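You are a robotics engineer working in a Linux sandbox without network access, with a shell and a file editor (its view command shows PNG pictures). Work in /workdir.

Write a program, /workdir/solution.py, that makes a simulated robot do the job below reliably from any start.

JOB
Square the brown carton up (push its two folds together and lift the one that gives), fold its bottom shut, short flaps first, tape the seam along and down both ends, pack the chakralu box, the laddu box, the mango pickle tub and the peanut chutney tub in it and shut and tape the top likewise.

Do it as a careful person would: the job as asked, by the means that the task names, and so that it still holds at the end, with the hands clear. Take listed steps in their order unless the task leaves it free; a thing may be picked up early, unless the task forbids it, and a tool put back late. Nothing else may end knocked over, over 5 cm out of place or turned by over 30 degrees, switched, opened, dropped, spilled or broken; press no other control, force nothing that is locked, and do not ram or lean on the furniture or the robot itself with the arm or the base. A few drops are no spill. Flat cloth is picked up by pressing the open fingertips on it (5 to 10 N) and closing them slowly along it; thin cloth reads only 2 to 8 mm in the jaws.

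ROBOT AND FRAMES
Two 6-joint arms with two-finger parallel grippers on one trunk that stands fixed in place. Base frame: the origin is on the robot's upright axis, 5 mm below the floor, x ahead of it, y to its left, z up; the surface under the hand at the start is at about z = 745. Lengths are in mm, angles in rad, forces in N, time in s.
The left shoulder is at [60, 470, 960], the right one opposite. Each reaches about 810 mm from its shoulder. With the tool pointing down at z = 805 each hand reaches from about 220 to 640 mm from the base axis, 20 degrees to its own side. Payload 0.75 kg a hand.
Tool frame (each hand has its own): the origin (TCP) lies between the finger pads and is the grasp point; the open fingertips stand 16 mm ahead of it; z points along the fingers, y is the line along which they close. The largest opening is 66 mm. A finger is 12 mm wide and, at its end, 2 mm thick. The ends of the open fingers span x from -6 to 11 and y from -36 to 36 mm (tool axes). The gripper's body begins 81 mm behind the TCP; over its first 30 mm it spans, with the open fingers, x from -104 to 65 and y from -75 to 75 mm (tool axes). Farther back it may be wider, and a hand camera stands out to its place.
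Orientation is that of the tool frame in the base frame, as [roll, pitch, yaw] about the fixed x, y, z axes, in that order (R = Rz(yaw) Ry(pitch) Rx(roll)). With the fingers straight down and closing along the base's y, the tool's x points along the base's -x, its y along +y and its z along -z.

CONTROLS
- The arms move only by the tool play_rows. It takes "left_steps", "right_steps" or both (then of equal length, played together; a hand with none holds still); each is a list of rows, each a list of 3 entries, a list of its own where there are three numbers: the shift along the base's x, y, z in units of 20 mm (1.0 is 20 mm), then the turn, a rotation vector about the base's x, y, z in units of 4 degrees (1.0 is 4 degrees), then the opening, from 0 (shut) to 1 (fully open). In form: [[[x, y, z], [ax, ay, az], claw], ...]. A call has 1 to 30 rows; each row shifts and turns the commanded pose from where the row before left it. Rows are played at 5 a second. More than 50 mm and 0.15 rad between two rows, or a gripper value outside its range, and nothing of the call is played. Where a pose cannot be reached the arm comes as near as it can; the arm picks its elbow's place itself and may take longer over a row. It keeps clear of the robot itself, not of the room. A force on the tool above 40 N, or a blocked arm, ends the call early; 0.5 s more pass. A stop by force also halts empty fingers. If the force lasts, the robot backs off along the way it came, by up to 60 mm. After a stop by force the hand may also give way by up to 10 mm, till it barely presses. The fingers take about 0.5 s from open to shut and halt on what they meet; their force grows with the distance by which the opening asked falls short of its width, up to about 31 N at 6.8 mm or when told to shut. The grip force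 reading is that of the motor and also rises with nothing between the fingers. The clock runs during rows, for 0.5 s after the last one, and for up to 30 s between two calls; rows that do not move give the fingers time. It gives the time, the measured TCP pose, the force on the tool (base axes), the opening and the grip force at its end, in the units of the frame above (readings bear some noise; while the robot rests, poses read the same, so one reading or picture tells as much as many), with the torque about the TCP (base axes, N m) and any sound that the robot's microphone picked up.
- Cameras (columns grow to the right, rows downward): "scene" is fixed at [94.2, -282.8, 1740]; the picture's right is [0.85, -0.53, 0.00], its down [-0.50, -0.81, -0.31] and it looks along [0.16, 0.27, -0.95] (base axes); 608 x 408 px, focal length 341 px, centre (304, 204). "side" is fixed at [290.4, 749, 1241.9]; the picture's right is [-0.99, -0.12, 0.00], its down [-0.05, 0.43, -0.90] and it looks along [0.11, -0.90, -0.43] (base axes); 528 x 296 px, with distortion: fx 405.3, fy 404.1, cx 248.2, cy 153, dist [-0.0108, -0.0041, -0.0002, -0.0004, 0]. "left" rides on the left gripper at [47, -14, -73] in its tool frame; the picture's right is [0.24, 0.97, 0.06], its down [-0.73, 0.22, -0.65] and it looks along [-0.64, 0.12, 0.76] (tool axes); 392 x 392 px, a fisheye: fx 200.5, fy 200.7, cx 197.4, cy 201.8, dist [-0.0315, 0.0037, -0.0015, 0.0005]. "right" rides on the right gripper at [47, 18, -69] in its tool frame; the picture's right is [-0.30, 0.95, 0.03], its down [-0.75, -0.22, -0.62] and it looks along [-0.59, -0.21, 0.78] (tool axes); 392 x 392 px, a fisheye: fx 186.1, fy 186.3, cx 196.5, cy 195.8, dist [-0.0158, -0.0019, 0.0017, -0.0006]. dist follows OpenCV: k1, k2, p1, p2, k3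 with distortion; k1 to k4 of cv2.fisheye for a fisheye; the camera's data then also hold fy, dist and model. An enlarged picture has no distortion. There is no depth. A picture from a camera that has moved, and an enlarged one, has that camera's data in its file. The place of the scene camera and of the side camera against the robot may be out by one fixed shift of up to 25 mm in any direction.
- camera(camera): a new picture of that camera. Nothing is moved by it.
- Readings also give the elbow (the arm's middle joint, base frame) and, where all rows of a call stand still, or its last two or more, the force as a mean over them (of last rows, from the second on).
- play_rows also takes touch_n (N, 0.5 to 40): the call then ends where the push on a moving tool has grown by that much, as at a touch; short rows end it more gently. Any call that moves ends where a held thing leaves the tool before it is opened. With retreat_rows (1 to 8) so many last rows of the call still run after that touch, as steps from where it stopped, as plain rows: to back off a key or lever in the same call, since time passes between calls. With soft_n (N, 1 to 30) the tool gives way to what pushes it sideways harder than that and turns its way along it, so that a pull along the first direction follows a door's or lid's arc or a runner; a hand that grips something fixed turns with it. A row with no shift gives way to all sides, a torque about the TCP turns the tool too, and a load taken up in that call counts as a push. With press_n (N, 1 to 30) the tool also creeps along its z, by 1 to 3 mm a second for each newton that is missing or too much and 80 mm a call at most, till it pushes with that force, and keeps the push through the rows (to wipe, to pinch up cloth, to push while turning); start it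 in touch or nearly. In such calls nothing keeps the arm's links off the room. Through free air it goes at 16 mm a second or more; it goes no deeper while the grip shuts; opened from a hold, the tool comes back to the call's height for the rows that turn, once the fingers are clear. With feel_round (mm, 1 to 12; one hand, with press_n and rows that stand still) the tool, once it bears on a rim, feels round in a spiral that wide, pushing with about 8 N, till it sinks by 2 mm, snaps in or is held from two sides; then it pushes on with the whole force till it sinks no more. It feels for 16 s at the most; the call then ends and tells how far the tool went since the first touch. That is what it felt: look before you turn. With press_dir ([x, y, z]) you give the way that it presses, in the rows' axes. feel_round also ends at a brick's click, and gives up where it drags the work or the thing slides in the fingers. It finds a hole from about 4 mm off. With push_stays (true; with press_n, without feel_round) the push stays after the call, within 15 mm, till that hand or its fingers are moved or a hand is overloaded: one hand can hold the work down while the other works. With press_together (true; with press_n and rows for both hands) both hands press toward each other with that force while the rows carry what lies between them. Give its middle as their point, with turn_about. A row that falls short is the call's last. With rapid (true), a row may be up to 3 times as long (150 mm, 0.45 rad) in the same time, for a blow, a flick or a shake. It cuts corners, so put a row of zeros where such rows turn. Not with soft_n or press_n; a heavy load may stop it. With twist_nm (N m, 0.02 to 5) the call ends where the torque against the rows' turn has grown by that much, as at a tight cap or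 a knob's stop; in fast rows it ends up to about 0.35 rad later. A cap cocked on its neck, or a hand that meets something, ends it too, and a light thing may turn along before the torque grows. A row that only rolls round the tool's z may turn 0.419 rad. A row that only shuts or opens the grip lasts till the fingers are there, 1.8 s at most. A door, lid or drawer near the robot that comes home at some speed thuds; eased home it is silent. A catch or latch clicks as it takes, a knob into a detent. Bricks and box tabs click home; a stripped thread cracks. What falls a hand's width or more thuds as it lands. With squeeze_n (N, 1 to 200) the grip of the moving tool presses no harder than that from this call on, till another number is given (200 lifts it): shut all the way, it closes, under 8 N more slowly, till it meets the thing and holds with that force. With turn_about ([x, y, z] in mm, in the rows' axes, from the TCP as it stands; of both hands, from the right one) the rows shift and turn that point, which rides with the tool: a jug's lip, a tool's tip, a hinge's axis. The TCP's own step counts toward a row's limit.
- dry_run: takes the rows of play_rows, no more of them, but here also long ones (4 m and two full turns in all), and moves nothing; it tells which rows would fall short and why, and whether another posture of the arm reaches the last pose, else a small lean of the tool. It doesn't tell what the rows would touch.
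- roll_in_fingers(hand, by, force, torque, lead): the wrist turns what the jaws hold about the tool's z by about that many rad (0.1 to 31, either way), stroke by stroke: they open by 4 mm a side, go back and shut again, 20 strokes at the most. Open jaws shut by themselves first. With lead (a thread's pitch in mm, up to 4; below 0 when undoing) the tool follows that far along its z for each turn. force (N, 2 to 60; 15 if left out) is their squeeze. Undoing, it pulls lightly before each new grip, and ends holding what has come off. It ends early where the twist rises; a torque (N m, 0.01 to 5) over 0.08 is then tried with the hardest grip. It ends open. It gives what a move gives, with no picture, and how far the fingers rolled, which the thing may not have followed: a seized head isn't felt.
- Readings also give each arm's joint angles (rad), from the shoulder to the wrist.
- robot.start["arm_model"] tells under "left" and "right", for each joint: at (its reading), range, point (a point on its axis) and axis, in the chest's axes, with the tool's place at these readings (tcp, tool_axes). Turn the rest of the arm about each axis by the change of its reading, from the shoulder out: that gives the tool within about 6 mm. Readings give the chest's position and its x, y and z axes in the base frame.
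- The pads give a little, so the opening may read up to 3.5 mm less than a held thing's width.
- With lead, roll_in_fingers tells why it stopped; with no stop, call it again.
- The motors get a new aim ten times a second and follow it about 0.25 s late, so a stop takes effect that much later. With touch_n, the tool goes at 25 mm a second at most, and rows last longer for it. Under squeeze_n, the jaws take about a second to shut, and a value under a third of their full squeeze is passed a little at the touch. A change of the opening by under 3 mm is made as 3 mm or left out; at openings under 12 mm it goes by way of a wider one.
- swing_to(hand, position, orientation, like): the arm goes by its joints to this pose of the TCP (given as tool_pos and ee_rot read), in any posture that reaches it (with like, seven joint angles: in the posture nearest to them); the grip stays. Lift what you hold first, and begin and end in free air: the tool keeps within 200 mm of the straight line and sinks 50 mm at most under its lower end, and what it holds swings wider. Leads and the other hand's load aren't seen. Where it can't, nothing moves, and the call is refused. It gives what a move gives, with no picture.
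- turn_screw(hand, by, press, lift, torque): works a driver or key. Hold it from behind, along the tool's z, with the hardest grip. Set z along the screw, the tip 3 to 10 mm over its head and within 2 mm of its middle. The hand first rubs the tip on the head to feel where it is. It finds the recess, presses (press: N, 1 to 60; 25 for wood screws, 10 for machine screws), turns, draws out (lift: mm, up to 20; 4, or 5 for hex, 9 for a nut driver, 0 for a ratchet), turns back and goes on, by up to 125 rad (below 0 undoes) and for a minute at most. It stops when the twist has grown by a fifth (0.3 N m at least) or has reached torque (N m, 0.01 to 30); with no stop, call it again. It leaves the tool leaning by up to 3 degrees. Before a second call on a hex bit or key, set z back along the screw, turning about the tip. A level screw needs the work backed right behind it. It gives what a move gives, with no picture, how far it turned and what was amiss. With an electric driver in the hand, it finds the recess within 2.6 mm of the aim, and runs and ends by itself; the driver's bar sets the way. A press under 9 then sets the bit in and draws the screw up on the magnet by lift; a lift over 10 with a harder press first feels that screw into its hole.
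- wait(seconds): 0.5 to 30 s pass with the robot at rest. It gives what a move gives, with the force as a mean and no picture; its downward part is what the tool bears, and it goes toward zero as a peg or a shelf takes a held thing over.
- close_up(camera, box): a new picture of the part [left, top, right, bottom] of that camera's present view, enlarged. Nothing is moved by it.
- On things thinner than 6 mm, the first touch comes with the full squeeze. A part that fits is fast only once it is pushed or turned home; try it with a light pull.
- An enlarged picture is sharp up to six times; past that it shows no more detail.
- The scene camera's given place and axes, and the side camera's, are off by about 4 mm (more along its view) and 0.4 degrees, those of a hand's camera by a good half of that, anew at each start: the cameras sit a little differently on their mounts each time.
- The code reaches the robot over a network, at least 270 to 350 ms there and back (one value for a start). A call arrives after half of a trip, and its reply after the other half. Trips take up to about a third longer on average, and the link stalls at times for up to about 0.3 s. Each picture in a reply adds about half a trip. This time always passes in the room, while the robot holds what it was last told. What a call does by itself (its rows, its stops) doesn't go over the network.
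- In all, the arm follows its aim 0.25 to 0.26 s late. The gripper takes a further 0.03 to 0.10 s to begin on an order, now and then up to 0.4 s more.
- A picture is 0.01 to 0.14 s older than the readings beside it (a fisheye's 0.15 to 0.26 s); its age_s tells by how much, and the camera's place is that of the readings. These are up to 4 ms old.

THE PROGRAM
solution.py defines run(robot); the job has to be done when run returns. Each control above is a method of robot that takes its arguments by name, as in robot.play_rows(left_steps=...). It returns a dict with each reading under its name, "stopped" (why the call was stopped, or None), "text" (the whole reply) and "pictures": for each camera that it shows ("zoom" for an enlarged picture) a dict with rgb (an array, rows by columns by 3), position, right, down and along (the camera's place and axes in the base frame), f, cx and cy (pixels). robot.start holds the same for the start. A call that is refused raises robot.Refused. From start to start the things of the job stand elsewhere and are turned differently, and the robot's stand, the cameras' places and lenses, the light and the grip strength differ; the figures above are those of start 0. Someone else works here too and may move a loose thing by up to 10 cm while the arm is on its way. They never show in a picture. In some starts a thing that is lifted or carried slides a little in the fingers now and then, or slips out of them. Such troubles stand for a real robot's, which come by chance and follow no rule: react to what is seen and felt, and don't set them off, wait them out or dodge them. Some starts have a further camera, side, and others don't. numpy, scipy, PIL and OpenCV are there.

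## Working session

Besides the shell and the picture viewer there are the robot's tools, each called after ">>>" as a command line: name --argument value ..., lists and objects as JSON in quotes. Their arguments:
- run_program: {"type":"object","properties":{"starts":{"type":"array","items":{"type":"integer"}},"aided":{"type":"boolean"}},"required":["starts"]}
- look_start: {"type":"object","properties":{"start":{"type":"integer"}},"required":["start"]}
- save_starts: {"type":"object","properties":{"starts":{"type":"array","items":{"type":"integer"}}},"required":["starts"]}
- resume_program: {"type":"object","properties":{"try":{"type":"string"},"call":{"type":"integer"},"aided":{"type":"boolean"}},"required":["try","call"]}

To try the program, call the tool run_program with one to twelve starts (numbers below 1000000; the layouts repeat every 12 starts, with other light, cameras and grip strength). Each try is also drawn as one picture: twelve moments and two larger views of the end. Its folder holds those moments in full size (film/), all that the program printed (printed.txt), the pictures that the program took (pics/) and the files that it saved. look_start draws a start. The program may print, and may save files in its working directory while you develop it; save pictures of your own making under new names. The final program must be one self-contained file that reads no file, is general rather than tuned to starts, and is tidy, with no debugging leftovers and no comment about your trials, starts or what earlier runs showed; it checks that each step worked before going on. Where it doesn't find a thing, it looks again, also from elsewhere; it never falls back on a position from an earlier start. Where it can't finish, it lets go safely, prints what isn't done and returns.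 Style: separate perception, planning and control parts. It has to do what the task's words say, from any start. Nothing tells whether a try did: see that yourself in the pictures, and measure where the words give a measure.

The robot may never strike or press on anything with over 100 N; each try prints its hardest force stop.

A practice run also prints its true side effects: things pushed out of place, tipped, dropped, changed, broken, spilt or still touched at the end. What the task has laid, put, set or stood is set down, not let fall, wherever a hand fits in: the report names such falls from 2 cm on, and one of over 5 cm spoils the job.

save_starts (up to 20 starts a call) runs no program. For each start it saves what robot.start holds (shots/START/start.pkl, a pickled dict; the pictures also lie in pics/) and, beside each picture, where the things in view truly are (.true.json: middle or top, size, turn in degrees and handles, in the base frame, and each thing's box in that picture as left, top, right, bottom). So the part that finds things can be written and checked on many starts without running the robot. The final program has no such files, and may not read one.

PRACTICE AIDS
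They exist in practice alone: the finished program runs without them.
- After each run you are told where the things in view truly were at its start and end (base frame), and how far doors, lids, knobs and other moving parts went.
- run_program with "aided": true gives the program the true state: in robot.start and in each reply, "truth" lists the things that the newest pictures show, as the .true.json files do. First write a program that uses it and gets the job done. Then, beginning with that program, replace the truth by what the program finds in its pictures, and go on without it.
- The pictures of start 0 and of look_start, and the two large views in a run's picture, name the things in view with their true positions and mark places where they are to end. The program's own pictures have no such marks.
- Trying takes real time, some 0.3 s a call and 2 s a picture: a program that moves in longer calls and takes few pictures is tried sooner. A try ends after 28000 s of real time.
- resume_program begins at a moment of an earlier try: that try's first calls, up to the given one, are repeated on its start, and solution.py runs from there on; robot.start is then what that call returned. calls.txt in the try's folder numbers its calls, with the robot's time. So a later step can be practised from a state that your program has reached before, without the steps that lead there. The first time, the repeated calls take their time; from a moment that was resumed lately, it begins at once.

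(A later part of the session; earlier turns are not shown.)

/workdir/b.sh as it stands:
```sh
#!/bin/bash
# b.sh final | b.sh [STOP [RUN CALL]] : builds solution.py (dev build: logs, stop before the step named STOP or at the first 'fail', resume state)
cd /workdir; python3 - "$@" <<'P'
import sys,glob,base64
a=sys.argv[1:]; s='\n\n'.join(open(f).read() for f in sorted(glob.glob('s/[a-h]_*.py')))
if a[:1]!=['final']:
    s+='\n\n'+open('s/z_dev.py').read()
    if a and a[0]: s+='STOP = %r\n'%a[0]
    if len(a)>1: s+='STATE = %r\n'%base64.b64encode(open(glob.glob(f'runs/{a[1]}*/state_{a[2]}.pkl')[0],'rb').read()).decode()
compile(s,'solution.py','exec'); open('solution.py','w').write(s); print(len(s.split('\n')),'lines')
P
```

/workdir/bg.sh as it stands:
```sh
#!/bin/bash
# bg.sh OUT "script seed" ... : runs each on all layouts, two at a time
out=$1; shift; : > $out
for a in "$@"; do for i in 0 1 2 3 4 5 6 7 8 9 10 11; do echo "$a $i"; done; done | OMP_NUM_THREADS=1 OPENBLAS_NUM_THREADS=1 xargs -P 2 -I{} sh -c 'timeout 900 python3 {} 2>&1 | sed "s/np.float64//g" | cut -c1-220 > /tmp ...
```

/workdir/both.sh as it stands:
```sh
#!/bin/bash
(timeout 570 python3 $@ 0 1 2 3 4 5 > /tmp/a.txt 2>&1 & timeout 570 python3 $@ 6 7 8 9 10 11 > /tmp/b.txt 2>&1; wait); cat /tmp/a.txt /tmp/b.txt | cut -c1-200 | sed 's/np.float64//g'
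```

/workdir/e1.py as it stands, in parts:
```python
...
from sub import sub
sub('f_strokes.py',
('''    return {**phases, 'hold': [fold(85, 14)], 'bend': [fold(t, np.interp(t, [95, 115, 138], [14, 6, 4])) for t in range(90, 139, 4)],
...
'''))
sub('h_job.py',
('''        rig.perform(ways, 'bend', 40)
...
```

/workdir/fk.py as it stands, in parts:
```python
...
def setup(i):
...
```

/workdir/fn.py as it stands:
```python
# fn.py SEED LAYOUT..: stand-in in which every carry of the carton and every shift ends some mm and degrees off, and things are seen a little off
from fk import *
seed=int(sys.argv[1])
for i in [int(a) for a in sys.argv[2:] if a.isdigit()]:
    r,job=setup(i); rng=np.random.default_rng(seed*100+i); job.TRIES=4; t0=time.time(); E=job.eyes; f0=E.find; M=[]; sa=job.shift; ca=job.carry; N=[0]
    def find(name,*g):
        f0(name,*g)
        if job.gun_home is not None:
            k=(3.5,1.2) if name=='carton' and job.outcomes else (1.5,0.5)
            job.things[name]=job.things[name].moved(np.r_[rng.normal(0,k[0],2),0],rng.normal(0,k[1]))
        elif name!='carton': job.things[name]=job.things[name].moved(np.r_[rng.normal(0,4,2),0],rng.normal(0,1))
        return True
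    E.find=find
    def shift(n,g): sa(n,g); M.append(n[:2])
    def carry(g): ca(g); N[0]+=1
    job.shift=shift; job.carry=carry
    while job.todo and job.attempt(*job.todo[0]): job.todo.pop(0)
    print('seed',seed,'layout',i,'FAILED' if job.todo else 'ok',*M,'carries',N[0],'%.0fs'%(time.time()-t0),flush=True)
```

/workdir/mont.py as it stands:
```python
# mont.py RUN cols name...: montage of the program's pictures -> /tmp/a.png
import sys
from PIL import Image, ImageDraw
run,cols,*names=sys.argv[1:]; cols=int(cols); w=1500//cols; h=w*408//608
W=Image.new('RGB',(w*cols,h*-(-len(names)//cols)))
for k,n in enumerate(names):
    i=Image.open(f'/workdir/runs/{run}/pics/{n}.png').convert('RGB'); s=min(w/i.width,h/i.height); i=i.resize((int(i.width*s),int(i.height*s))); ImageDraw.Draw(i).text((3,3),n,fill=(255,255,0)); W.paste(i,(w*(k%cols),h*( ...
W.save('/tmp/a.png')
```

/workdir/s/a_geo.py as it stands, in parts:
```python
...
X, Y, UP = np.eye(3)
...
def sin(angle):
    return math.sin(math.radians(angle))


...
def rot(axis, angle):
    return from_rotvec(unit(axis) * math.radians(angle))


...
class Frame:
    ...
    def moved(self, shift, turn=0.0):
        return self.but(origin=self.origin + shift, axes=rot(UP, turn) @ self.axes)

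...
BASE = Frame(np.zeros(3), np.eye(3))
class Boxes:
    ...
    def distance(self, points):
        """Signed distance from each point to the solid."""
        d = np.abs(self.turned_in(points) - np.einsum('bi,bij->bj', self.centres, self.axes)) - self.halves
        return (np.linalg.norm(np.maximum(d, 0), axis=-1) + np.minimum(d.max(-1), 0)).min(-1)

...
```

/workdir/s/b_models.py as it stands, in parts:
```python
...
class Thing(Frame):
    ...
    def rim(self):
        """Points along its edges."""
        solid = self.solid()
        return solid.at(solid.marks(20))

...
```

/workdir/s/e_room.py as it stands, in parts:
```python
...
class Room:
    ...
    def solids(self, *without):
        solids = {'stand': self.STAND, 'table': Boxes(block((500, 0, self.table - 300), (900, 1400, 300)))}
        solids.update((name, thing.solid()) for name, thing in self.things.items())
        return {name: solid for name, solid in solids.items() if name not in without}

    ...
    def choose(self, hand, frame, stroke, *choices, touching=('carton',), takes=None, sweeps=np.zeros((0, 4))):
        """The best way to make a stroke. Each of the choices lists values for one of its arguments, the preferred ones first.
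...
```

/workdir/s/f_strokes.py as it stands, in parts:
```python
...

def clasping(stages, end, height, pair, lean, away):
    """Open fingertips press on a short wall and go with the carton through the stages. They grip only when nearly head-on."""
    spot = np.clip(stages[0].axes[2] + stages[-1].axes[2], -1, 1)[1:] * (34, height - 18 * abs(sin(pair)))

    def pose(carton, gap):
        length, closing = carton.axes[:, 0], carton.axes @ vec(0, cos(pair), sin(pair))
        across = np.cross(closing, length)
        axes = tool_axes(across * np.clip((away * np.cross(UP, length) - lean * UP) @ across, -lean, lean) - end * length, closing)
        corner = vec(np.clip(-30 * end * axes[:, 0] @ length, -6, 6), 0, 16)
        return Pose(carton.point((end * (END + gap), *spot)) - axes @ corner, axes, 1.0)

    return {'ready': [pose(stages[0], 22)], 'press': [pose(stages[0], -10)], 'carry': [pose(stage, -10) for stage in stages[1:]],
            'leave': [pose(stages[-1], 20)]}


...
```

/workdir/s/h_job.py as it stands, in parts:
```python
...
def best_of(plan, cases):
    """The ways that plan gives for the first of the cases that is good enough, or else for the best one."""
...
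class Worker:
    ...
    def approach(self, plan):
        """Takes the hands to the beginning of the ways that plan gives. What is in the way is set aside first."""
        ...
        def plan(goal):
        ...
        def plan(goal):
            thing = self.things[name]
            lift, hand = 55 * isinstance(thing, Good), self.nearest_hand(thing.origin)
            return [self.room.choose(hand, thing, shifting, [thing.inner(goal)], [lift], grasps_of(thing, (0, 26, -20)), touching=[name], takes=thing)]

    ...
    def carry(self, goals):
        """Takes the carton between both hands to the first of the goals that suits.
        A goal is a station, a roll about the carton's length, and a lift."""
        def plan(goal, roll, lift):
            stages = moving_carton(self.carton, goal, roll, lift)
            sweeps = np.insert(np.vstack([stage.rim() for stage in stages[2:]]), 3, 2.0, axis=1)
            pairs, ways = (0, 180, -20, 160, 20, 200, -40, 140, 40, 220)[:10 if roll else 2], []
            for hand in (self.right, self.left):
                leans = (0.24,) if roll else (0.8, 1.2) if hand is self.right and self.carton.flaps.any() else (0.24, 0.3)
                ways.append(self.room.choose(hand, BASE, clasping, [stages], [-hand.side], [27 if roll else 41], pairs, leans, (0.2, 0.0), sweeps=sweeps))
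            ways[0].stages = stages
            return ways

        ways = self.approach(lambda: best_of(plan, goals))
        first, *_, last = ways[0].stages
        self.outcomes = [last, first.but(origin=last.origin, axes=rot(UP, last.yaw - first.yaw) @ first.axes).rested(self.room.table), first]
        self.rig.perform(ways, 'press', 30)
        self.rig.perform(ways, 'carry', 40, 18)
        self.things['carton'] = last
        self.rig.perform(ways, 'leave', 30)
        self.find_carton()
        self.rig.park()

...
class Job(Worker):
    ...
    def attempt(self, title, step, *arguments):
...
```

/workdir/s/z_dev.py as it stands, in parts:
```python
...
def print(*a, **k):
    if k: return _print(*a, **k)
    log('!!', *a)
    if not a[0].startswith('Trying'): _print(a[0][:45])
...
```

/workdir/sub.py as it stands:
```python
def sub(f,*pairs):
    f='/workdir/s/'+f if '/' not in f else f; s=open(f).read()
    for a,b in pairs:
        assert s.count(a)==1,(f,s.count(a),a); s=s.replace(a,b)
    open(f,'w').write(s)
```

```bash
cd /workdir; ls /tmp/bash_jobs.1000/c43fc08bbd1b; ps aux | grep -E "python3 f[mn].py" | grep -v "grep\|timeout" | cut -c60-140; grep -c " ok " /tmp/r1.txt; grep -v " ok " /tmp/r1.txt | uniq -c
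```

```text
pid
rc
stderr
stdout
waiter
70
      1 Trying to put the tape gun back: the left hand has no room or reach for clasping[({'stand': -1}, 0.35)].
      2 Trying to put the tape gun back: the left hand has no room or reach for clasping[({'stand': -3}, 0.35)].
      1 Trying to put the tape gun back: the left hand has no room or reach for clasping[({'stand': -4}, 0.35)].
      1 seed 1 layout 11 FAILED la ma ta ta carries 15 30s
      1 Trying to pack the laddu box: the left hand has no room or reach for shifting[({'carton': -4}, (-0.11))].
      1 Trying to pack the laddu box: the left hand has no room or reach for shifting[({'carton': -13}, 0.35)].
      1 Trying to pack the chakralu box: the left hand has no room or reach for shifting[({'carton': -3}, (0.22))].
      4 Trying to tape the bottom: the right hand has no room or reach for shifting[].
      1 seed 4 layout 5 FAILED tape(790 -366)@tape the bott 247s
```

```bash
cd /workdir && python3 - <<'P'
import sys; sys.path.insert(0,'/workdir')
from sub import sub
sub('f_strokes.py',
("def clasping(stages, end, height, pair, lean, away):","def clasping(stages, end, height, aside, pair, lean, away):"),
("* (34, height - 18 * abs(sin(pair)))\n","* (34, height - 18 * abs(sin(pair))) + (aside, 0)\n"))
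sub('h_job.py',
("        def plan(goal, roll, lift):\n","        def plan(goal, roll, lift, aside):\n"),
("""                ways.append(self.room.choose(hand, BASE, clasping, [stages], [-hand.side], [27 if roll else 41], pairs, leans, (0.2, 0.0), sweeps=sweeps))
""","""                ways.append(self.room.choose(hand, BASE, clasping, [stages], [-hand.side], [27 if roll else 41], [aside], pairs, leans, (0.2, 0.0),
                                             sweeps=sweeps))
"""),
("""        ways = self.approach(lambda: best_of(plan, goals))
        first""","""        cases = [(goal, roll, lift, aside) for goal, roll, lift in goals for aside in ([0] if roll else [0, 20])]
        ways = self.approach(lambda: best_of(plan, cases))
        first"""))
P
cat > t52.py <<'P'
# t52.py LAYOUT: the gun is moved by 10 cm in each direction before the bottom is taped
from fk import *
import copy
i=int(sys.argv[1])
r,job=setup(i); job.TRIES=3
while not job.todo[0][0].startswith('tape'): assert job.attempt(*job.todo[0]); job.todo.pop(0)
T=dict(job.things); print('layout',i,'gun',T['tape gun'].origin,round(T['tape gun'].yaw))
for az in map(int,sys.argv[2:]):
    job.things.clear(); job.things.update(T); b=T['tape gun'].moved(rot(UP,az)@X*100); t0=time.time()
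    if min(s.distance(b.rim()).min() for s in job.room.solids('tape gun','table').values())<5: continue
    job.things['tape gun']=job.gun_home=b
    print(az,b.origin[:2].round(),job.attempt(*job.todo[0]) and job.attempt('tidy',job.tidy),'%.0fs'%(time.time()-t0),flush=True)
P
(timeout 560 python3 t52.py 5 0 30 -30 -60 60 > /tmp/a.txt 2>&1 & (timeout 100 python3 fn.py 1 11; timeout 450 python3 t52.py 8 0 30 -30 -60 60) > /tmp/b.txt 2>&1; wait); cat /tmp/a.txt /tmp/b.txt | cut -c1-200 | uniq -c
```

```text
      1 layout 5 gun [ 726.  -307.   767.1] 56
      3 Trying to tape the bottom: the right hand has no room or reach for shifting[].
      1 0 [ 826. -307.] False 226s
      3 Trying to tape the bottom: the right hand has no room or reach for shifting[].
      1 -30 [ 813. -357.] False 232s
      1 seed 1 layout 11 ok la ma ta ta ta carries 16 29s
      1 layout 8 gun [ 677.9 -331.7  760.1] -33
      1 0 [ 778. -332.] True 64s
      1 30 [ 764. -282.] True 85s
      1 -30 [ 764. -382.] True 49s
      1 -60 [ 728. -418.] True 44s
```

```bash
cd /workdir && ./both.sh fk.py | grep -v shifted | grep -c "calls"; grep -h "FAILED\|Trying\|POSTURE\|OUT OF\|Error" /tmp/a.txt /tmp/b.txt | head; ./b.sh final; awk 'length>160' solution.py | wc -l
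```

```text
12
2073 lines
3
```

>>> run_program --starts '[96,97,98,99,112,101,102,103,104,105,106,107]'

```text
start 96: the program ran to its end; ended at 2458 s after 844 calls; force stops 0; side effects: chakralu box was let fall 2 cm into its place; picture: runs/106_start96/film.png
truly, at the start (base frame, mm): brown carton middle [362.0, -12.0, 747.0], turned -93.0 degrees; chakralu box middle [543.0, 200.0, 763.0], turned 178.0 degrees; brown carton inside top [317.0, -10.0, 824.0], turned -93.0 degrees; laddu box middle [318.0, 220.0, 762.0], turned -150.0 degrees; mango pickle tub middle [238.0, -368.0, 765.0], turned -81.0 degrees; peanut chutney tub middle [361.0, -332.0, 765.0], turned -88.0 degrees; brown carton left bottom flap middle [279.0, 27.0, 753.0], turned to 0.0 degrees (shut 90.0, open 0.0); brown carton back wall middle [355.0, -162.0, 756.0], turned to 178.0 degrees (shut 90.0, open 0.0); brown carton left wall middle [363.0, 23.0, 753.0], turned to 2.0 degrees (shut 90.0, open 0.0); brown carton front bottom flap middle [273.0, -8.0, 747.0], turned to 0.0 degrees (shut 90.0, open 0.0); brown carton back top flap middle [443.0, -166.0, 756.0], turned to 0.0 degrees (shut 90.0, open 0.0); brown carton back bottom flap middle [266.0, -157.0, 756.0], turned to 0.0 degrees (shut 90.0, open 0.0); brown carton left top flap middle [448.0, 19.0, 753.0], turned to 0.0 degrees (shut 90.0, open 0.0); brown carton front top flap middle [451.0, -16.0, 747.0], turned to 0.0 degrees (shut 90.0, open 0.0); red tape gun middle [429.0, -516.0, 774.0], turned -39.0 degrees
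truly, at the end (base frame, mm): brown carton middle [486.0, -71.0, 797.0], turned -57.0 degrees; chakralu box middle [489.0, -155.0, 770.0], turned -147.0 degrees; brown carton inside top [422.0, -113.0, 753.0], turned -57.0 degrees; laddu box middle [417.0, -42.0, 769.0], turned 36.0 degrees; mango pickle tub middle [453.0, -95.0, 768.0], turned 160.0 degrees; peanut chutney tub middle [390.0, -136.0, 768.0], turned 94.0 degrees; red tape gun middle [427.0, -516.0, 774.0], turned -39.0 degrees; brown carton back top flap middle [356.0, -156.0, 886.0], turned to -1.4 degrees (shut 90.0, open 0.0)
truly, parts that move: brown carton left bottom flap turns from 90 (shut) to 0 (open) degrees: 0 at the start, 0 to 125.6 on the way, 89.7 at the end; brown carton back wall turns from 90 (shut) to 0 (open) degrees: 178 at the start, 45 to 178 on the way, 90.1 at the end; brown carton left wall turns from 90 (shut) to 0 (open) degrees: 2 at the start, 2 to 135 on the way, 89.9 at the end; brown carton front bottom flap turns from 90 (shut) to 0 (open) degrees: 0 at the start, -1.7 to 90.3 on the way, 90 at the end; brown carton back top flap turns from 90 (shut) to 0 (open) degrees: 0 at the start, -1.5 to 4 on the way, -1.4 at the end; brown carton back bottom flap turns from 90 (shut) to 0 (open) degrees: 0 at the start, -1.3 to 90.4 on the way, 90 at the end; brown carton left top flap turns from 90 (shut) to 0 (open) degrees: 0 at the start, 0 to 125.6 on the way, 87.2 at the end; brown carton front top flap turns from 90 (shut) to 0 (open) degrees: 0 at the start, -0.9 to 90.8 on the way, 52.8 at the end
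Trying to fold the top's far flap: a flap has sprung back.
Trying to fold the top's far flap: a flap has sprung back.
Trying to fold the top's far flap: a flap has sprung back.
Trying to fold the top's far flap: a flap has sprung back.
Trying to fold the top's far flap: a flap has sprung back.
Trying to fold the top's far flap: a flap has sprung back.
Trying to fold the top's far flap: a flap has sprung back.
Trying to fold the top's far flap: a flap has sprung back.
Not done: fold the top's far flap; fold the top's near flap; tape the top; put the tape gun back.

start 97: the program ran to its end; ended at 2319 s after 852 calls; force stops 0; side effects: none; picture: runs/106_start97/film.png
truly, at the start (base frame, mm): brown carton middle [414.0, 67.0, 738.0], turned -104.0 degrees; chakralu box middle [590.0, 280.0, 756.0], turned -1.0 degrees; brown carton inside top [370.0, 77.0, 815.0], turned -104.0 degrees; laddu box middle [387.0, 285.0, 755.0], turned 2.0 degrees; mango pickle tub middle [445.0, -371.0, 756.0], turned -57.0 degrees; peanut chutney tub middle [375.0, -293.0, 756.0], turned -87.0 degrees; brown carton back wall middle [379.0, -79.0, 747.0], turned to 178.0 degrees (shut 90.0, open 0.0); brown carton back bottom flap middle [292.0, -58.0, 747.0], turned to 0.0 degrees (shut 90.0, open 0.0); brown carton back top flap middle [465.0, -100.0, 747.0], turned to 0.0 degrees (shut 90.0, open 0.0); brown carton left bottom flap middle [339.0, 121.0, 744.0], turned to 0.0 degrees (shut 90.0, open 0.0); brown carton left wall middle [422.0, 101.0, 744.0], turned to 2.0 degrees (shut 90.0, open 0.0); brown carton front bottom flap middle [327.0, 87.0, 738.0], turned to 0.0 degrees (shut 90.0, open 0.0); brown carton left top flap middle [505.0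, 81.0, 744.0], turned to 0.0 degrees (shut 90.0, open 0.0); brown carton front top flap middle [500.0, 46.0, 738.0], turned to 0.0 degrees (shut 90.0, open 0.0)
truly, at the end (base frame, mm): brown carton middle [473.0, -134.0, 788.0], turned -52.0 degrees; chakralu box middle [482.0, -224.0, 763.0], turned 38.0 degrees; brown carton inside top [413.0, -181.0, 744.0], turned -52.0 degrees; laddu box middle [396.0, -107.0, 762.0], turned 38.0 degrees; mango pickle tub middle [444.0, -154.0, 759.0], turned -50.0 degrees; peanut chutney tub middle [382.0, -208.0, 759.0], turned 100.0 degrees; brown carton back wall middle [352.0, -229.0, 788.0], turned to 90.1 degrees (shut 90.0, open 0.0); brown carton back top flap middle [382.0, -205.0, 839.0], turned to 90.2 degrees (shut 90.0, open 0.0); brown carton right top flap middle [458.0, -239.0, 835.0], turned to 90.0 degrees (shut 90.0, open 0.0)
truly, parts that move: brown carton back wall turns from 90 (shut) to 0 (open) degrees: 178 at the start, 45 to 178 on the way, 90.1 at the end; brown carton back bottom flap turns from 90 (shut) to 0 (open) degrees: 0 at the start, 0 to 90.5 on the way, 90 at the end; brown carton back top flap turns from 90 (shut) to 0 (open) degrees: 0 at the start, -0.5 to 90.3 on the way, 90.2 at the end; brown carton left bottom flap turns from 90 (shut) to 0 (open) degrees: 0 at the start, 0 to 125.1 on the way, 89.7 at the end; brown carton left wall turns from 90 (shut) to 0 (open) degrees: 2 at the start, 2 to 135 on the way, 89.9 at the end; brown carton front bottom flap turns from 90 (shut) to 0 (open) degrees: 0 at the start, -0.6 to 90.3 on the way, 90 at the end; brown carton left top flap turns from 90 (shut) to 0 (open) degrees: 0 at the start, 0 to 120.1 on the way, 90 at the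 end; brown carton front top flap turns from 90 (shut) to 0 (open) degrees: 0 at the start, -0.5 to 90.4 on the way, 90.3 at the end
Trying to pack the chakralu box: stopped in row 6 (left hand): the held thing left the tool; the commanded pose is now the measured one.
The carton is packed and taped.

start 98: the program ran to its end; ended at 2043 s after 742 calls; force stops 0; side effects: none; picture: runs/106_start98/film.png
truly, at the start (base frame, mm): brown carton middle [437.0, 61.0, 743.0], turned -82.0 degrees; chakralu box middle [386.0, 256.0, 759.0], turned -31.0 degrees; brown carton inside top [393.0, 54.0, 819.0], turned -82.0 degrees; laddu box middle [482.0, 213.0, 758.0], turned 0.0 degrees; mango pickle tub middle [313.0, -324.0, 760.0], turned -91.0 degrees; peanut chutney tub middle [239.0, -401.0, 760.0], turned -112.0 degrees; brown carton left bottom flap middle [348.0, 83.0, 749.0], turned to 0.0 degrees (shut 90.0, open 0.0); brown carton front bottom flap middle [349.0, 48.0, 743.0], turned to 0.0 degrees (shut 90.0, open 0.0); brown carton left wall middle [432.0, 95.0, 749.0], turned to 2.0 degrees (shut 90.0, open 0.0); brown carton back bottom flap middle [371.0, -101.0, 752.0], turned to 0.0 degrees (shut 90.0, open 0.0); brown carton back wall middle [459.0, -88.0, 752.0], turned to 178.0 degrees (shut 90.0, open 0.0); brown carton left top flap middle [516.0, 108.0, 749.0], turned to 0.0 degrees (shut 90.0, open 0.0); brown carton front top flap middle [525.0, 73.0, 743.0], turned to 0.0 degrees (shut 90.0, open 0.0); brown carton back top flap middle [547.0, -75.0, 752.0], turned to 0.0 degrees (shut 90.0, open 0.0); red tape gun middle [419.0, -451.0, 770.0], turned 74.0 degrees
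truly, at the end (base frame, mm): brown carton middle [474.0, -130.0, 793.0], turned -52.0 degrees; chakralu box middle [485.0, -214.0, 766.0], turned 38.0 degrees; brown carton inside top [414.0, -177.0, 749.0], turned -52.0 degrees; laddu box middle [403.0, -106.0, 765.0], turned -141.0 degrees; mango pickle tub middle [445.0, -152.0, 764.0], turned -116.0 degrees; peanut chutney tub middle [384.0, -198.0, 764.0], turned -44.0 degrees; red tape gun middle [431.0, -445.0, 770.0], turned 74.0 degrees; brown carton back wall middle [353.0, -225.0, 793.0], turned to 90.1 degrees (shut 90.0, open 0.0); brown carton back top flap middle [383.0, -201.0, 844.0], turned to 90.2 degrees (shut 90.0, open 0.0); brown carton right top flap middle [459.0, -236.0, 840.0], turned to 90.0 degrees (shut 90.0, open 0.0)
truly, parts that move: brown carton left bottom flap turns from 90 (shut) to 0 (open) degrees: 0 at the start, 0 to 125 on the way, 89.7 at the end; brown carton front bottom flap turns from 90 (shut) to 0 (open) degrees: 0 at the start, -1.2 to 90.3 on the way, 90 at the end; brown carton left wall turns from 90 (shut) to 0 (open) degrees: 2 at the start, 2 to 135 on the way, 89.9 at the end; brown carton back bottom flap turns from 90 (shut) to 0 (open) degrees: 0 at the start, 0 to 90.6 on the way, 90 at the end; brown carton back wall turns from 90 (shut) to 0 (open) degrees: 178 at the start, 45 to 178 on the way, 90.1 at the end; brown carton left top flap turns from 90 (shut) to 0 (open) degrees: 0 at the start, -0.4 to 120.2 on the way, 90 at the end; brown carton front top flap turns from 90 (shut) to 0 (open) degrees: 0 at the start, -0.7 to 90.6 on the way, 90.3 at the end; brown carton back top flap turns from 90 (shut) to 0 (open) degrees: 0 at the start,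 -0.8 to 90.3 on the way, 90.2 at the end
The carton is packed and taped.

start 99: the program ran to its end; ended at 2330 s after 862 calls; force stops 0; side effects: none; picture: runs/106_start99/film.png
truly, at the start (base frame, mm): brown carton middle [403.0, -88.0, 738.0], turned -111.0 degrees; chakralu box middle [324.0, 263.0, 754.0], turned -19.0 degrees; brown carton inside top [361.0, -72.0, 815.0], turned -111.0 degrees; laddu box middle [302.0, -395.0, 753.0], turned -170.0 degrees; mango pickle tub middle [227.0, -347.0, 755.0], turned -100.0 degrees; peanut chutney tub middle [530.0, 184.0, 755.0], turned -77.0 degrees; brown carton back wall middle [349.0, -228.0, 747.0], turned to 178.0 degrees (shut 90.0, open 0.0); brown carton back top flap middle [432.0, -260.0, 747.0], turned to 0.0 degrees (shut 90.0, open 0.0); brown carton back bottom flap middle [266.0, -196.0, 747.0], turned to 0.0 degrees (shut 90.0, open 0.0); brown carton left bottom flap middle [336.0, -25.0, 744.0], turned to 0.0 degrees (shut 90.0, open 0.0); brown carton front bottom flap middle [320.0, -56.0, 738.0], turned to 0.0 degrees (shut 90.0, open 0.0); brown carton left wall middle [415.0, -55.0, 744.0], turned to 2.0 degrees (shut 90.0, open 0.0); brown carton front top flap middle [486.0, -120.0, 738.0], turned to 0.0 degrees (shut 90.0, open 0.0); brown carton left top flap middle [495.0, -86.0, 744.0], turned to 0.0 degrees (shut 90.0, open 0.0); red tape gun middle [537.0, -444.0, 765.0], turned 44.0 degrees; carton leaflet middle [722.0, -110.0, 869.0], turned -89.0 degrees
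truly, at the end (base frame, mm): brown carton middle [462.0, -134.0, 789.0], turned -52.0 degrees; chakralu box middle [474.0, -219.0, 762.0], turned 37.0 degrees; brown carton inside top [401.0, -181.0, 744.0], turned -52.0 degrees; laddu box middle [388.0, -104.0, 761.0], turned -142.0 degrees; mango pickle tub middle [430.0, -156.0, 759.0], turned 146.0 degrees; peanut chutney tub middle [380.0, -209.0, 759.0], turned -101.0 degrees; brown carton back wall middle [341.0, -229.0, 789.0], turned to 90.3 degrees (shut 90.0, open 0.0); brown carton back top flap middle [371.0, -206.0, 839.0], turned to 90.2 degrees (shut 90.0, open 0.0); brown carton right top flap middle [447.0, -240.0, 835.0], turned to 90.0 degrees (shut 90.0, open 0.0); brown carton right wall middle [470.0, -270.0, 789.0], turned to 89.7 degrees (shut 90.0, open 0.0)
truly, parts that move: brown carton back wall turns from 90 (shut) to 0 (open) degrees: 178 at the start, 45 to 178 on the way, 90.3 at the end; brown carton back top flap turns from 90 (shut) to 0 (open) degrees: 0 at the start, -0.3 to 90.3 on the way, 90.2 at the end; brown carton back bottom flap turns from 90 (shut) to 0 (open) degrees: 0 at the start, 0 to 90.5 on the way, 90 at the end; brown carton left bottom flap turns from 90 (shut) to 0 (open) degrees: 0 at the start, 0 to 129 on the way, 89.7 at the end; brown carton front bottom flap turns from 90 (shut) to 0 (open) degrees: 0 at the start, -0.5 to 90.3 on the way, 90 at the end; brown carton left wall turns from 90 (shut) to 0 (open) degrees: 2 at the start, 2 to 135 on the way, 89.7 at the end; brown carton front top flap turns from 90 (shut) to 0 (open) degrees: 0 at the start, -1.1 to 90.7 on the way, 90.3 at the end; brown carton left top flap turns from 90 (shut)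 to 0 (open) degrees: 0 at the start, -0.8 to 126.9 on the way, 90 at the end
The carton is packed and taped.

start 112: the program ran to its end; ended at 2261 s after 829 calls; force stops 0; side effects: none; picture: runs/106_start112/film.png
truly, at the start (base frame, mm): chakralu box middle [255.0, 243.0, 757.0], turned 15.0 degrees; brown carton inside top [346.0, 40.0, 817.0], turned -73.0 degrees; laddu box middle [404.0, 298.0, 756.0], turned -2.0 degrees; mango pickle tub middle [225.0, -286.0, 758.0], turned -56.0 degrees; peanut chutney tub middle [243.0, -365.0, 758.0], turned -86.0 degrees; brown carton back bottom flap middle [348.0, -116.0, 749.0], turned to 0.0 degrees (shut 90.0, open 0.0); brown carton right bottom flap middle [362.0, -148.0, 743.0], turned to -0.0 degrees (shut 90.0, open 0.0); brown carton back wall middle [433.0, -90.0, 749.0], turned to 178.0 degrees (shut 90.0, open 0.0); brown carton right wall middle [443.0, -124.0, 743.0], turned to 2.0 degrees (shut 90.0, open 0.0); brown carton left wall middle [379.0, 87.0, 747.0], turned to 2.0 degrees (shut 90.0, open 0.0); brown carton left bottom flap middle [297.0, 62.0, 747.0], turned to 0.0 degrees (shut 90.0, open 0.0); brown carton left top flap middle [460.0, 112.0, 747.0], turned to 0.0 degrees (shut 90.0, open 0.0); brown carton front bottom flap middle [304.0, 27.0, 740.0], turned to 0.0 degrees (shut 90.0, open 0.0); brown carton back top flap middle [518.0, -64.0, 749.0], turned to 0.0 degrees (shut 90.0, open 0.0); brown carton right top flap middle [524.0, -99.0, 743.0], turned to -0.0 degrees (shut 90.0, open 0.0); brown carton front top flap middle [474.0, 79.0, 740.0], turned to 0.0 degrees (shut 90.0, open 0.0)
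truly, at the end (base frame, mm): brown carton middle [488.0, -76.0, 791.0], turned -59.0 degrees; chakralu box middle [487.0, -163.0, 765.0], turned 32.0 degrees; brown carton inside top [422.0, -116.0, 746.0], turned -59.0 degrees; laddu box middle [419.0, -44.0, 764.0], turned -148.0 degrees; mango pickle tub middle [456.0, -96.0, 761.0], turned -178.0 degrees; peanut chutney tub middle [392.0, -135.0, 761.0], turned -28.0 degrees
truly, parts that move: brown carton back bottom flap turns from 90 (shut) to 0 (open) degrees: 0 at the start, 0 to 90.5 on the way, 90 at the end; brown carton right bottom flap turns from 90 (shut) to 0 (open) degrees: -0 at the start, -0 to 129.8 on the way, 89.7 at the end; brown carton back wall turns from 90 (shut) to 0 (open) degrees: 178 at the start, 45 to 178 on the way, 90.9 at the end; brown carton right wall turns from 90 (shut) to 0 (open) degrees: 2 at the start, 2 to 135 on the way, 89.1 at the end; brown carton left wall turns from 90 (shut) to 0 (open) degrees: 2 at the start, 2 to 135 on the way, 89.1 at the end; brown carton left bottom flap turns from 90 (shut) to 0 (open) degrees: 0 at the start, 0 to 124.9 on the way, 89.7 at the end; brown carton left top flap turns from 90 (shut) to 0 (open) degrees: 0 at the start, -0.1 to 125.5 on the way, 90 at the end; brown carton front bottom flap turns from 90 (shut) to 0 (open) degrees: 0 at the start, -0.5 to 90.3 on the way, 90 at the end
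The carton is packed and taped.

start 101: the program ran to its end; ended at 2342 s after 864 calls; force stops 0; side effects: none; picture: runs/106_start101/film.png
truly, at the start (base frame, mm): chakralu box middle [428.0, 282.0, 758.0], turned -16.0 degrees; brown carton inside top [422.0, 76.0, 817.0], turned -80.0 degrees; laddu box middle [561.0, 305.0, 757.0], turned 19.0 degrees; mango pickle tub middle [372.0, -268.0, 757.0], turned -38.0 degrees; peanut chutney tub middle [465.0, -295.0, 757.0], turned -96.0 degrees; brown carton back bottom flap middle [404.0, -79.0, 749.0], turned to 0.0 degrees (shut 90.0, open 0.0); brown carton right bottom flap middle [413.0, -113.0, 742.0], turned to -0.0 degrees (shut 90.0, open 0.0); brown carton back wall middle [491.0, -65.0, 749.0], turned to 178.0 degrees (shut 90.0, open 0.0); brown carton right wall middle [497.0, -100.0, 742.0], turned to 2.0 degrees (shut 90.0, open 0.0); brown carton left bottom flap middle [377.0, 104.0, 746.0], turned to 0.0 degrees (shut 90.0, open 0.0); brown carton front bottom flap middle [379.0, 68.0, 740.0], turned to 0.0 degrees (shut 90.0, open 0.0); brown carton right top flap middle [581.0, -85.0, 742.0], turned to -0.0 degrees (shut 90.0, open 0.0); brown carton back top flap middle [579.0, -50.0, 749.0], turned to 0.0 degrees (shut 90.0, open 0.0); brown carton left wall middle [461.0, 118.0, 746.0], turned to 2.0 degrees (shut 90.0, open 0.0); brown carton left top flap middle [544.0, 132.0, 746.0], turned to 0.0 degrees (shut 90.0, open 0.0); brown carton front top flap middle [554.0, 98.0, 740.0], turned to 0.0 degrees (shut 90.0, open 0.0)
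truly, at the end (base frame, mm): brown carton middle [484.0, -74.0, 790.0], turned -58.0 degrees; chakralu box middle [481.0, -161.0, 765.0], turned 31.0 degrees; brown carton inside top [419.0, -115.0, 746.0], turned -58.0 degrees; laddu box middle [410.0, -38.0, 764.0], turned 31.0 degrees; mango pickle tub middle [451.0, -90.0, 761.0], turned -39.0 degrees; peanut chutney tub middle [387.0, -134.0, 761.0], turned 86.0 degrees
truly, parts that move: brown carton back bottom flap turns from 90 (shut) to 0 (open) degrees: 0 at the start, 0 to 90.5 on the way, 90 at the end; brown carton right bottom flap turns from 90 (shut) to 0 (open) degrees: -0 at the start, -0 to 130 on the way, 89.7 at the end; brown carton back wall turns from 90 (shut) to 0 (open) degrees: 178 at the start, 45 to 178 on the way, 90.1 at the end; brown carton right wall turns from 90 (shut) to 0 (open) degrees: 2 at the start, 2 to 135 on the way, 89.9 at the end; brown carton left bottom flap turns from 90 (shut) to 0 (open) degrees: 0 at the start, 0 to 126.9 on the way, 89.7 at the end; brown carton front bottom flap turns from 90 (shut) to 0 (open) degrees: 0 at the start, -0.6 to 90.3 on the way, 90 at the end; brown carton right top flap turns from 90 (shut) to 0 (open) degrees: -0 at the start, -0 to 128.3 on the way, 90 at the end; brown carton back top flap turns from 90 (shut) to 0 (open) degrees: 0 at the start, -0.6 to 90.3 on the way, 90.2 at the end
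Trying to tape the bottom: the mango pickle tub is in the way.
The carton is packed and taped.

start 102: the program ran to its end; ended at 2346 s after 870 calls; force stops 0; side effects: none; picture: runs/106_start102/film.png
truly, at the start (base frame, mm): brown carton middle [452.0, 68.0, 746.0], turned -113.0 degrees; chakralu box middle [493.0, 277.0, 765.0], turned -174.0 degrees; brown carton inside top [411.0, 85.0, 823.0], turned -113.0 degrees; laddu box middle [307.0, 266.0, 763.0], turned -167.0 degrees; mango pickle tub middle [349.0, -254.0, 764.0], turned -78.0 degrees; peanut chutney tub middle [306.0, -375.0, 764.0], turned -58.0 degrees; brown carton back wall middle [394.0, -70.0, 755.0], turned to 178.0 degrees (shut 90.0, open 0.0); brown carton right bottom flap middle [302.0, -69.0, 749.0], turned to -0.0 degrees (shut 90.0, open 0.0); brown carton back bottom flap middle [312.0, -36.0, 755.0], turned to 0.0 degrees (shut 90.0, open 0.0); brown carton back top flap middle [476.0, -105.0, 755.0], turned to 0.0 degrees (shut 90.0, open 0.0); brown carton left bottom flap middle [388.0, 133.0, 752.0], turned to 0.0 degrees (shut 90.0, open 0.0); brown carton front bottom flap middle [371.0, 102.0, 746.0], turned to 0.0 degrees (shut 90.0, open 0.0); brown carton left wall middle [466.0, 100.0, 752.0], turned to 2.0 degrees (shut 90.0, open 0.0); brown carton left top flap middle [544.0, 67.0, 752.0], turned to 0.0 degrees (shut 90.0, open 0.0); brown carton front top flap middle [534.0, 33.0, 746.0], turned to 0.0 degrees (shut 90.0, open 0.0); red tape gun middle [550.0, -310.0, 773.0], turned 48.0 degrees
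truly, at the end (base frame, mm): brown carton middle [487.0, -71.0, 797.0], turned -58.0 degrees; chakralu box middle [485.0, -160.0, 772.0], turned -147.0 degrees; brown carton inside top [422.0, -112.0, 752.0], turned -58.0 degrees; laddu box middle [408.0, -38.0, 771.0], turned 34.0 degrees; mango pickle tub middle [455.0, -88.0, 767.0], turned -78.0 degrees; peanut chutney tub middle [390.0, -127.0, 767.0], turned 94.0 degrees
truly, parts that move: brown carton back wall turns from 90 (shut) to 0 (open) degrees: 178 at the start, 45 to 178 on the way, 90 at the end; brown carton right bottom flap turns from 90 (shut) to 0 (open) degrees: -0 at the start, -0 to 130.6 on the way, 89.7 at the end; brown carton back bottom flap turns from 90 (shut) to 0 (open) degrees: 0 at the start, 0 to 90.6 on the way, 90 at the end; brown carton back top flap turns from 90 (shut) to 0 (open) degrees: 0 at the start, 0 to 90.3 on the way, 90.2 at the end; brown carton left bottom flap turns from 90 (shut) to 0 (open) degrees: 0 at the start, 0 to 127.3 on the way, 89.7 at the end; brown carton front bottom flap turns from 90 (shut) to 0 (open) degrees: 0 at the start, -0.5 to 90.3 on the way, 90 at the end; brown carton left wall turns from 90 (shut) to 0 (open) degrees: 2 at the start, 2 to 135 on the way, 90 at the end; brown carton left top flap turns from 90 (shut) to 0 (open) degrees: 0 at the start, 0 to 130.5 on the way, 90 at the end
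The carton is packed and taped.

start 103: the program ran to its end; ended at 2219 s after 810 calls; force stops 0; side effects: none; picture: runs/106_start103/film.png
truly, at the start (base frame, mm): chakralu box middle [352.0, 273.0, 757.0], turned 14.0 degrees; brown carton inside top [295.0, 76.0, 817.0], turned -84.0 degrees; laddu box middle [308.0, -375.0, 756.0], turned 166.0 degrees; mango pickle tub middle [483.0, 275.0, 758.0], turned -62.0 degrees; peanut chutney tub middle [468.0, -323.0, 758.0], turned -86.0 degrees; brown carton back wall middle [354.0, -69.0, 749.0], turned to 178.0 degrees (shut 90.0, open 0.0); brown carton right wall middle [358.0, -104.0, 743.0], turned to 2.0 degrees (shut 90.0, open 0.0); brown carton right bottom flap middle [273.0, -112.0, 743.0], turned to -0.0 degrees (shut 90.0, open 0.0); brown carton back bottom flap middle [266.0, -78.0, 749.0], turned to 0.0 degrees (shut 90.0, open 0.0); brown carton left top flap middle [420.0, 124.0, 747.0], turned to 0.0 degrees (shut 90.0, open 0.0); brown carton left wall middle [336.0, 115.0, 747.0], turned to 2.0 degrees (shut 90.0, open 0.0); brown carton right top flap middle [442.0, -95.0, 743.0], turned to -0.0 degrees (shut 90.0, open 0.0); brown carton back top flap middle [443.0, -60.0, 749.0], turned to 0.0 degrees (shut 90.0, open 0.0); brown carton front top flap middle [428.0, 89.0, 740.0], turned to 0.0 degrees (shut 90.0, open 0.0); brown carton left bottom flap middle [251.0, 107.0, 747.0], turned to 0.0 degrees (shut 90.0, open 0.0); brown carton front bottom flap middle [251.0, 71.0, 740.0], turned to 0.0 degrees (shut 90.0, open 0.0)
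truly, at the end (base frame, mm): brown carton middle [470.0, -129.0, 791.0], turned -52.0 degrees; chakralu box middle [482.0, -214.0, 764.0], turned -141.0 degrees; brown carton inside top [410.0, -177.0, 746.0], turned -52.0 degrees; laddu box middle [394.0, -99.0, 763.0], turned -141.0 degrees; mango pickle tub middle [441.0, -157.0, 762.0], turned 123.0 degrees; peanut chutney tub middle [380.0, -196.0, 762.0], turned 70.0 degrees; red tape gun middle [411.0, -450.0, 767.0], turned 33.0 degrees; brown carton back wall middle [349.0, -224.0, 791.0], turned to 89.9 degrees (shut 90.0, open 0.0); brown carton back top flap middle [379.0, -201.0, 841.0], turned to 90.2 degrees (shut 90.0, open 0.0); brown carton right top flap middle [456.0, -234.0, 838.0], turned to 90.0 degrees (shut 90.0, open 0.0)
truly, parts that move: brown carton back wall turns from 90 (shut) to 0 (open) degrees: 178 at the start, 45 to 178 on the way, 89.9 at the end; brown carton right wall turns from 90 (shut) to 0 (open) degrees: 2 at the start, 2 to 135 on the way, 90.1 at the end; brown carton right bottom flap turns from 90 (shut) to 0 (open) degrees: -0 at the start, -0 to 129.7 on the way, 89.7 at the end; brown carton back bottom flap turns from 90 (shut) to 0 (open) degrees: 0 at the start, 0 to 90.5 on the way, 90 at the end; brown carton left top flap turns from 90 (shut) to 0 (open) degrees: 0 at the start, -0.4 to 124.8 on the way, 90 at the end; brown carton left wall turns from 90 (shut) to 0 (open) degrees: 2 at the start, 2 to 135 on the way, 90.1 at the end; brown carton right top flap turns from 90 (shut) to 0 (open) degrees: -0 at the start, -0.5 to 129 on the way, 90 at the end; brown carton back top flap turns from 90 (shut) to 0 (open) degrees: 0 at the start, -0.6 to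 90.3 on the way, 90.2 at the end
The carton is packed and taped.

start 104: the program ran to its end; ended at 3037 s after 1158 calls; force stops 0; side effects: none; picture: runs/106_start104/film.png
truly, at the start (base frame, mm): brown carton middle [399.0, 40.0, 733.0], turned -87.0 degrees; chakralu box middle [411.0, 296.0, 750.0], turned -8.0 degrees; brown carton inside top [355.0, 38.0, 809.0], turned -87.0 degrees; laddu box middle [503.0, 370.0, 749.0], turned -25.0 degrees; mango pickle tub middle [329.0, -280.0, 750.0], turned -72.0 degrees; peanut chutney tub middle [448.0, -258.0, 750.0], turned -67.0 degrees; brown carton left wall middle [397.0, 75.0, 739.0], turned to 2.0 degrees (shut 90.0, open 0.0); brown carton back bottom flap middle [317.0, -114.0, 742.0], turned to 0.0 degrees (shut 90.0, open 0.0); brown carton left top flap middle [482.0, 79.0, 739.0], turned to 0.0 degrees (shut 90.0, open 0.0); brown carton left bottom flap middle [313.0, 71.0, 739.0], turned to 0.0 degrees (shut 90.0, open 0.0); brown carton back wall middle [406.0, -109.0, 742.0], turned to 178.0 degrees (shut 90.0, open 0.0); brown carton right bottom flap middle [323.0, -148.0, 735.0], turned to -0.0 degrees (shut 90.0, open 0.0); brown carton right wall middle [408.0, -145.0, 735.0], turned to 2.0 degrees (shut 90.0, open 0.0); brown carton front top flap middle [488.0, 45.0, 733.0], turned to 0.0 degrees (shut 90.0, open 0.0); brown carton front bottom flap middle [310.0, 36.0, 733.0], turned to 0.0 degrees (shut 90.0, open 0.0); brown carton back top flap middle [495.0, -105.0, 742.0], turned to 0.0 degrees (shut 90.0, open 0.0)
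truly, at the end (base frame, mm): brown carton middle [480.0, -75.0, 783.0], turned -58.0 degrees; chakralu box middle [480.0, -162.0, 757.0], turned 31.0 degrees; brown carton inside top [414.0, -115.0, 739.0], turned -58.0 degrees; laddu box middle [409.0, -42.0, 756.0], turned 32.0 degrees; mango pickle tub middle [449.0, -92.0, 753.0], turned -76.0 degrees; peanut chutney tub middle [385.0, -134.0, 753.0], turned 113.0 degrees
truly, parts that move: brown carton left wall turns from 90 (shut) to 0 (open) degrees: 2 at the start, 2 to 135 on the way, 89.9 at the end; brown carton back bottom flap turns from 90 (shut) to 0 (open) degrees: 0 at the start, 0 to 90.6 on the way, 90 at the end; brown carton left top flap turns from 90 (shut) to 0 (open) degrees: 0 at the start, -0.7 to 124 on the way, 90 at the end; brown carton left bottom flap turns from 90 (shut) to 0 (open) degrees: 0 at the start, 0 to 125.5 on the way, 89.7 at the end; brown carton back wall turns from 90 (shut) to 0 (open) degrees: 178 at the start, 45 to 178 on the way, 90.1 at the end; brown carton right bottom flap turns from 90 (shut) to 0 (open) degrees: -0 at the start, -0 to 130.2 on the way, 89.7 at the end; brown carton right wall turns from 90 (shut) to 0 (open) degrees: 2 at the start, 2 to 135 on the way, 89.9 at the end; brown carton front top flap turns from 90 (shut) to 0 (open) degrees: 0 at the start, -1.5 to 90.6 on the way, 90.3 at the end
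Trying to tape the top: no tape was heard to come off the roll.
Trying to tape the top: no tape was heard to come off the roll.
Trying to tape the top: no tape was heard to come off the roll.
Trying to tape the top: the right hand has no room or reach for taping.
The carton is packed and taped.

start 105: the program ran to its end; ended at 2329 s after 820 calls; force stops 0; side effects: none; picture: runs/106_start105/film.png
truly, at the start (base frame, mm): brown carton middle [337.0, 58.0, 737.0], turned -89.0 degrees; chakralu box middle [312.0, 257.0, 755.0], turned 34.0 degrees; brown carton inside top [293.0, 57.0, 813.0], turned -89.0 degrees; laddu box middle [430.0, 250.0, 754.0], turned 27.0 degrees; mango pickle tub middle [353.0, -395.0, 754.0], turned -113.0 degrees; peanut chutney tub middle [242.0, -296.0, 754.0], turned -69.0 degrees; brown carton back wall middle [341.0, -92.0, 746.0], turned to 178.0 degrees (shut 90.0, open 0.0); brown carton back top flap middle [430.0, -90.0, 746.0], turned to 0.0 degrees (shut 90.0, open 0.0); brown carton back bottom flap middle [252.0, -94.0, 746.0], turned to 0.0 degrees (shut 90.0, open 0.0); brown carton left wall middle [336.0, 93.0, 743.0], turned to 2.0 degrees (shut 90.0, open 0.0); brown carton left bottom flap middle [252.0, 91.0, 743.0], turned to 0.0 degrees (shut 90.0, open 0.0); brown carton left top flap middle [421.0, 95.0, 743.0], turned to 0.0 degrees (shut 90.0, open 0.0); brown carton front bottom flap middle [248.0, 56.0, 737.0], turned to 0.0 degrees (shut 90.0, open 0.0); brown carton front top flap middle [426.0, 60.0, 737.0], turned to 0.0 degrees (shut 90.0, open 0.0); red tape gun middle [560.0, -366.0, 764.0], turned -45.0 degrees; carton leaflet middle [732.0, -4.0, 867.0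], turned -89.0 degrees
truly, at the end (base frame, mm): brown carton middle [481.0, -70.0, 787.0], turned -58.0 degrees; chakralu box middle [480.0, -158.0, 762.0], turned -149.0 degrees; brown carton inside top [416.0, -110.0, 743.0], turned -58.0 degrees; laddu box middle [405.0, -35.0, 761.0], turned -147.0 degrees; mango pickle tub middle [448.0, -90.0, 757.0], turned -112.0 degrees; peanut chutney tub middle [386.0, -125.0, 757.0], turned 22.0 degrees
truly, parts that move: brown carton back wall turns from 90 (shut) to 0 (open) degrees: 178 at the start, 45 to 178 on the way, 91.8 at the end; brown carton back top flap turns from 90 (shut) to 0 (open) degrees: 0 at the start, -0.4 to 90.3 on the way, 90.2 at the end; brown carton back bottom flap turns from 90 (shut) to 0 (open) degrees: 0 at the start, 0 to 90.6 on the way, 90 at the end; brown carton left wall turns from 90 (shut) to 0 (open) degrees: 2 at the start, 2 to 135 on the way, 88.2 at the end; brown carton left bottom flap turns from 90 (shut) to 0 (open) degrees: 0 at the start, 0 to 122.6 on the way, 89.7 at the end; brown carton left top flap turns from 90 (shut) to 0 (open) degrees: 0 at the start, -1.5 to 121.5 on the way, 90 at the end; brown carton front bottom flap turns from 90 (shut) to 0 (open) degrees: 0 at the start, -0.9 to 90.3 on the way, 90 at the end; brown carton front top flap turns from 90 (shut) to 0 (open) degrees: 0 at the start, -0.4 to 90.5 on the way, 90.3 at the end
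The carton is packed and taped.

start 106: the program ran to its end; ended at 2261 s after 803 calls; force stops 0; side effects: none; picture: runs/106_start106/film.png
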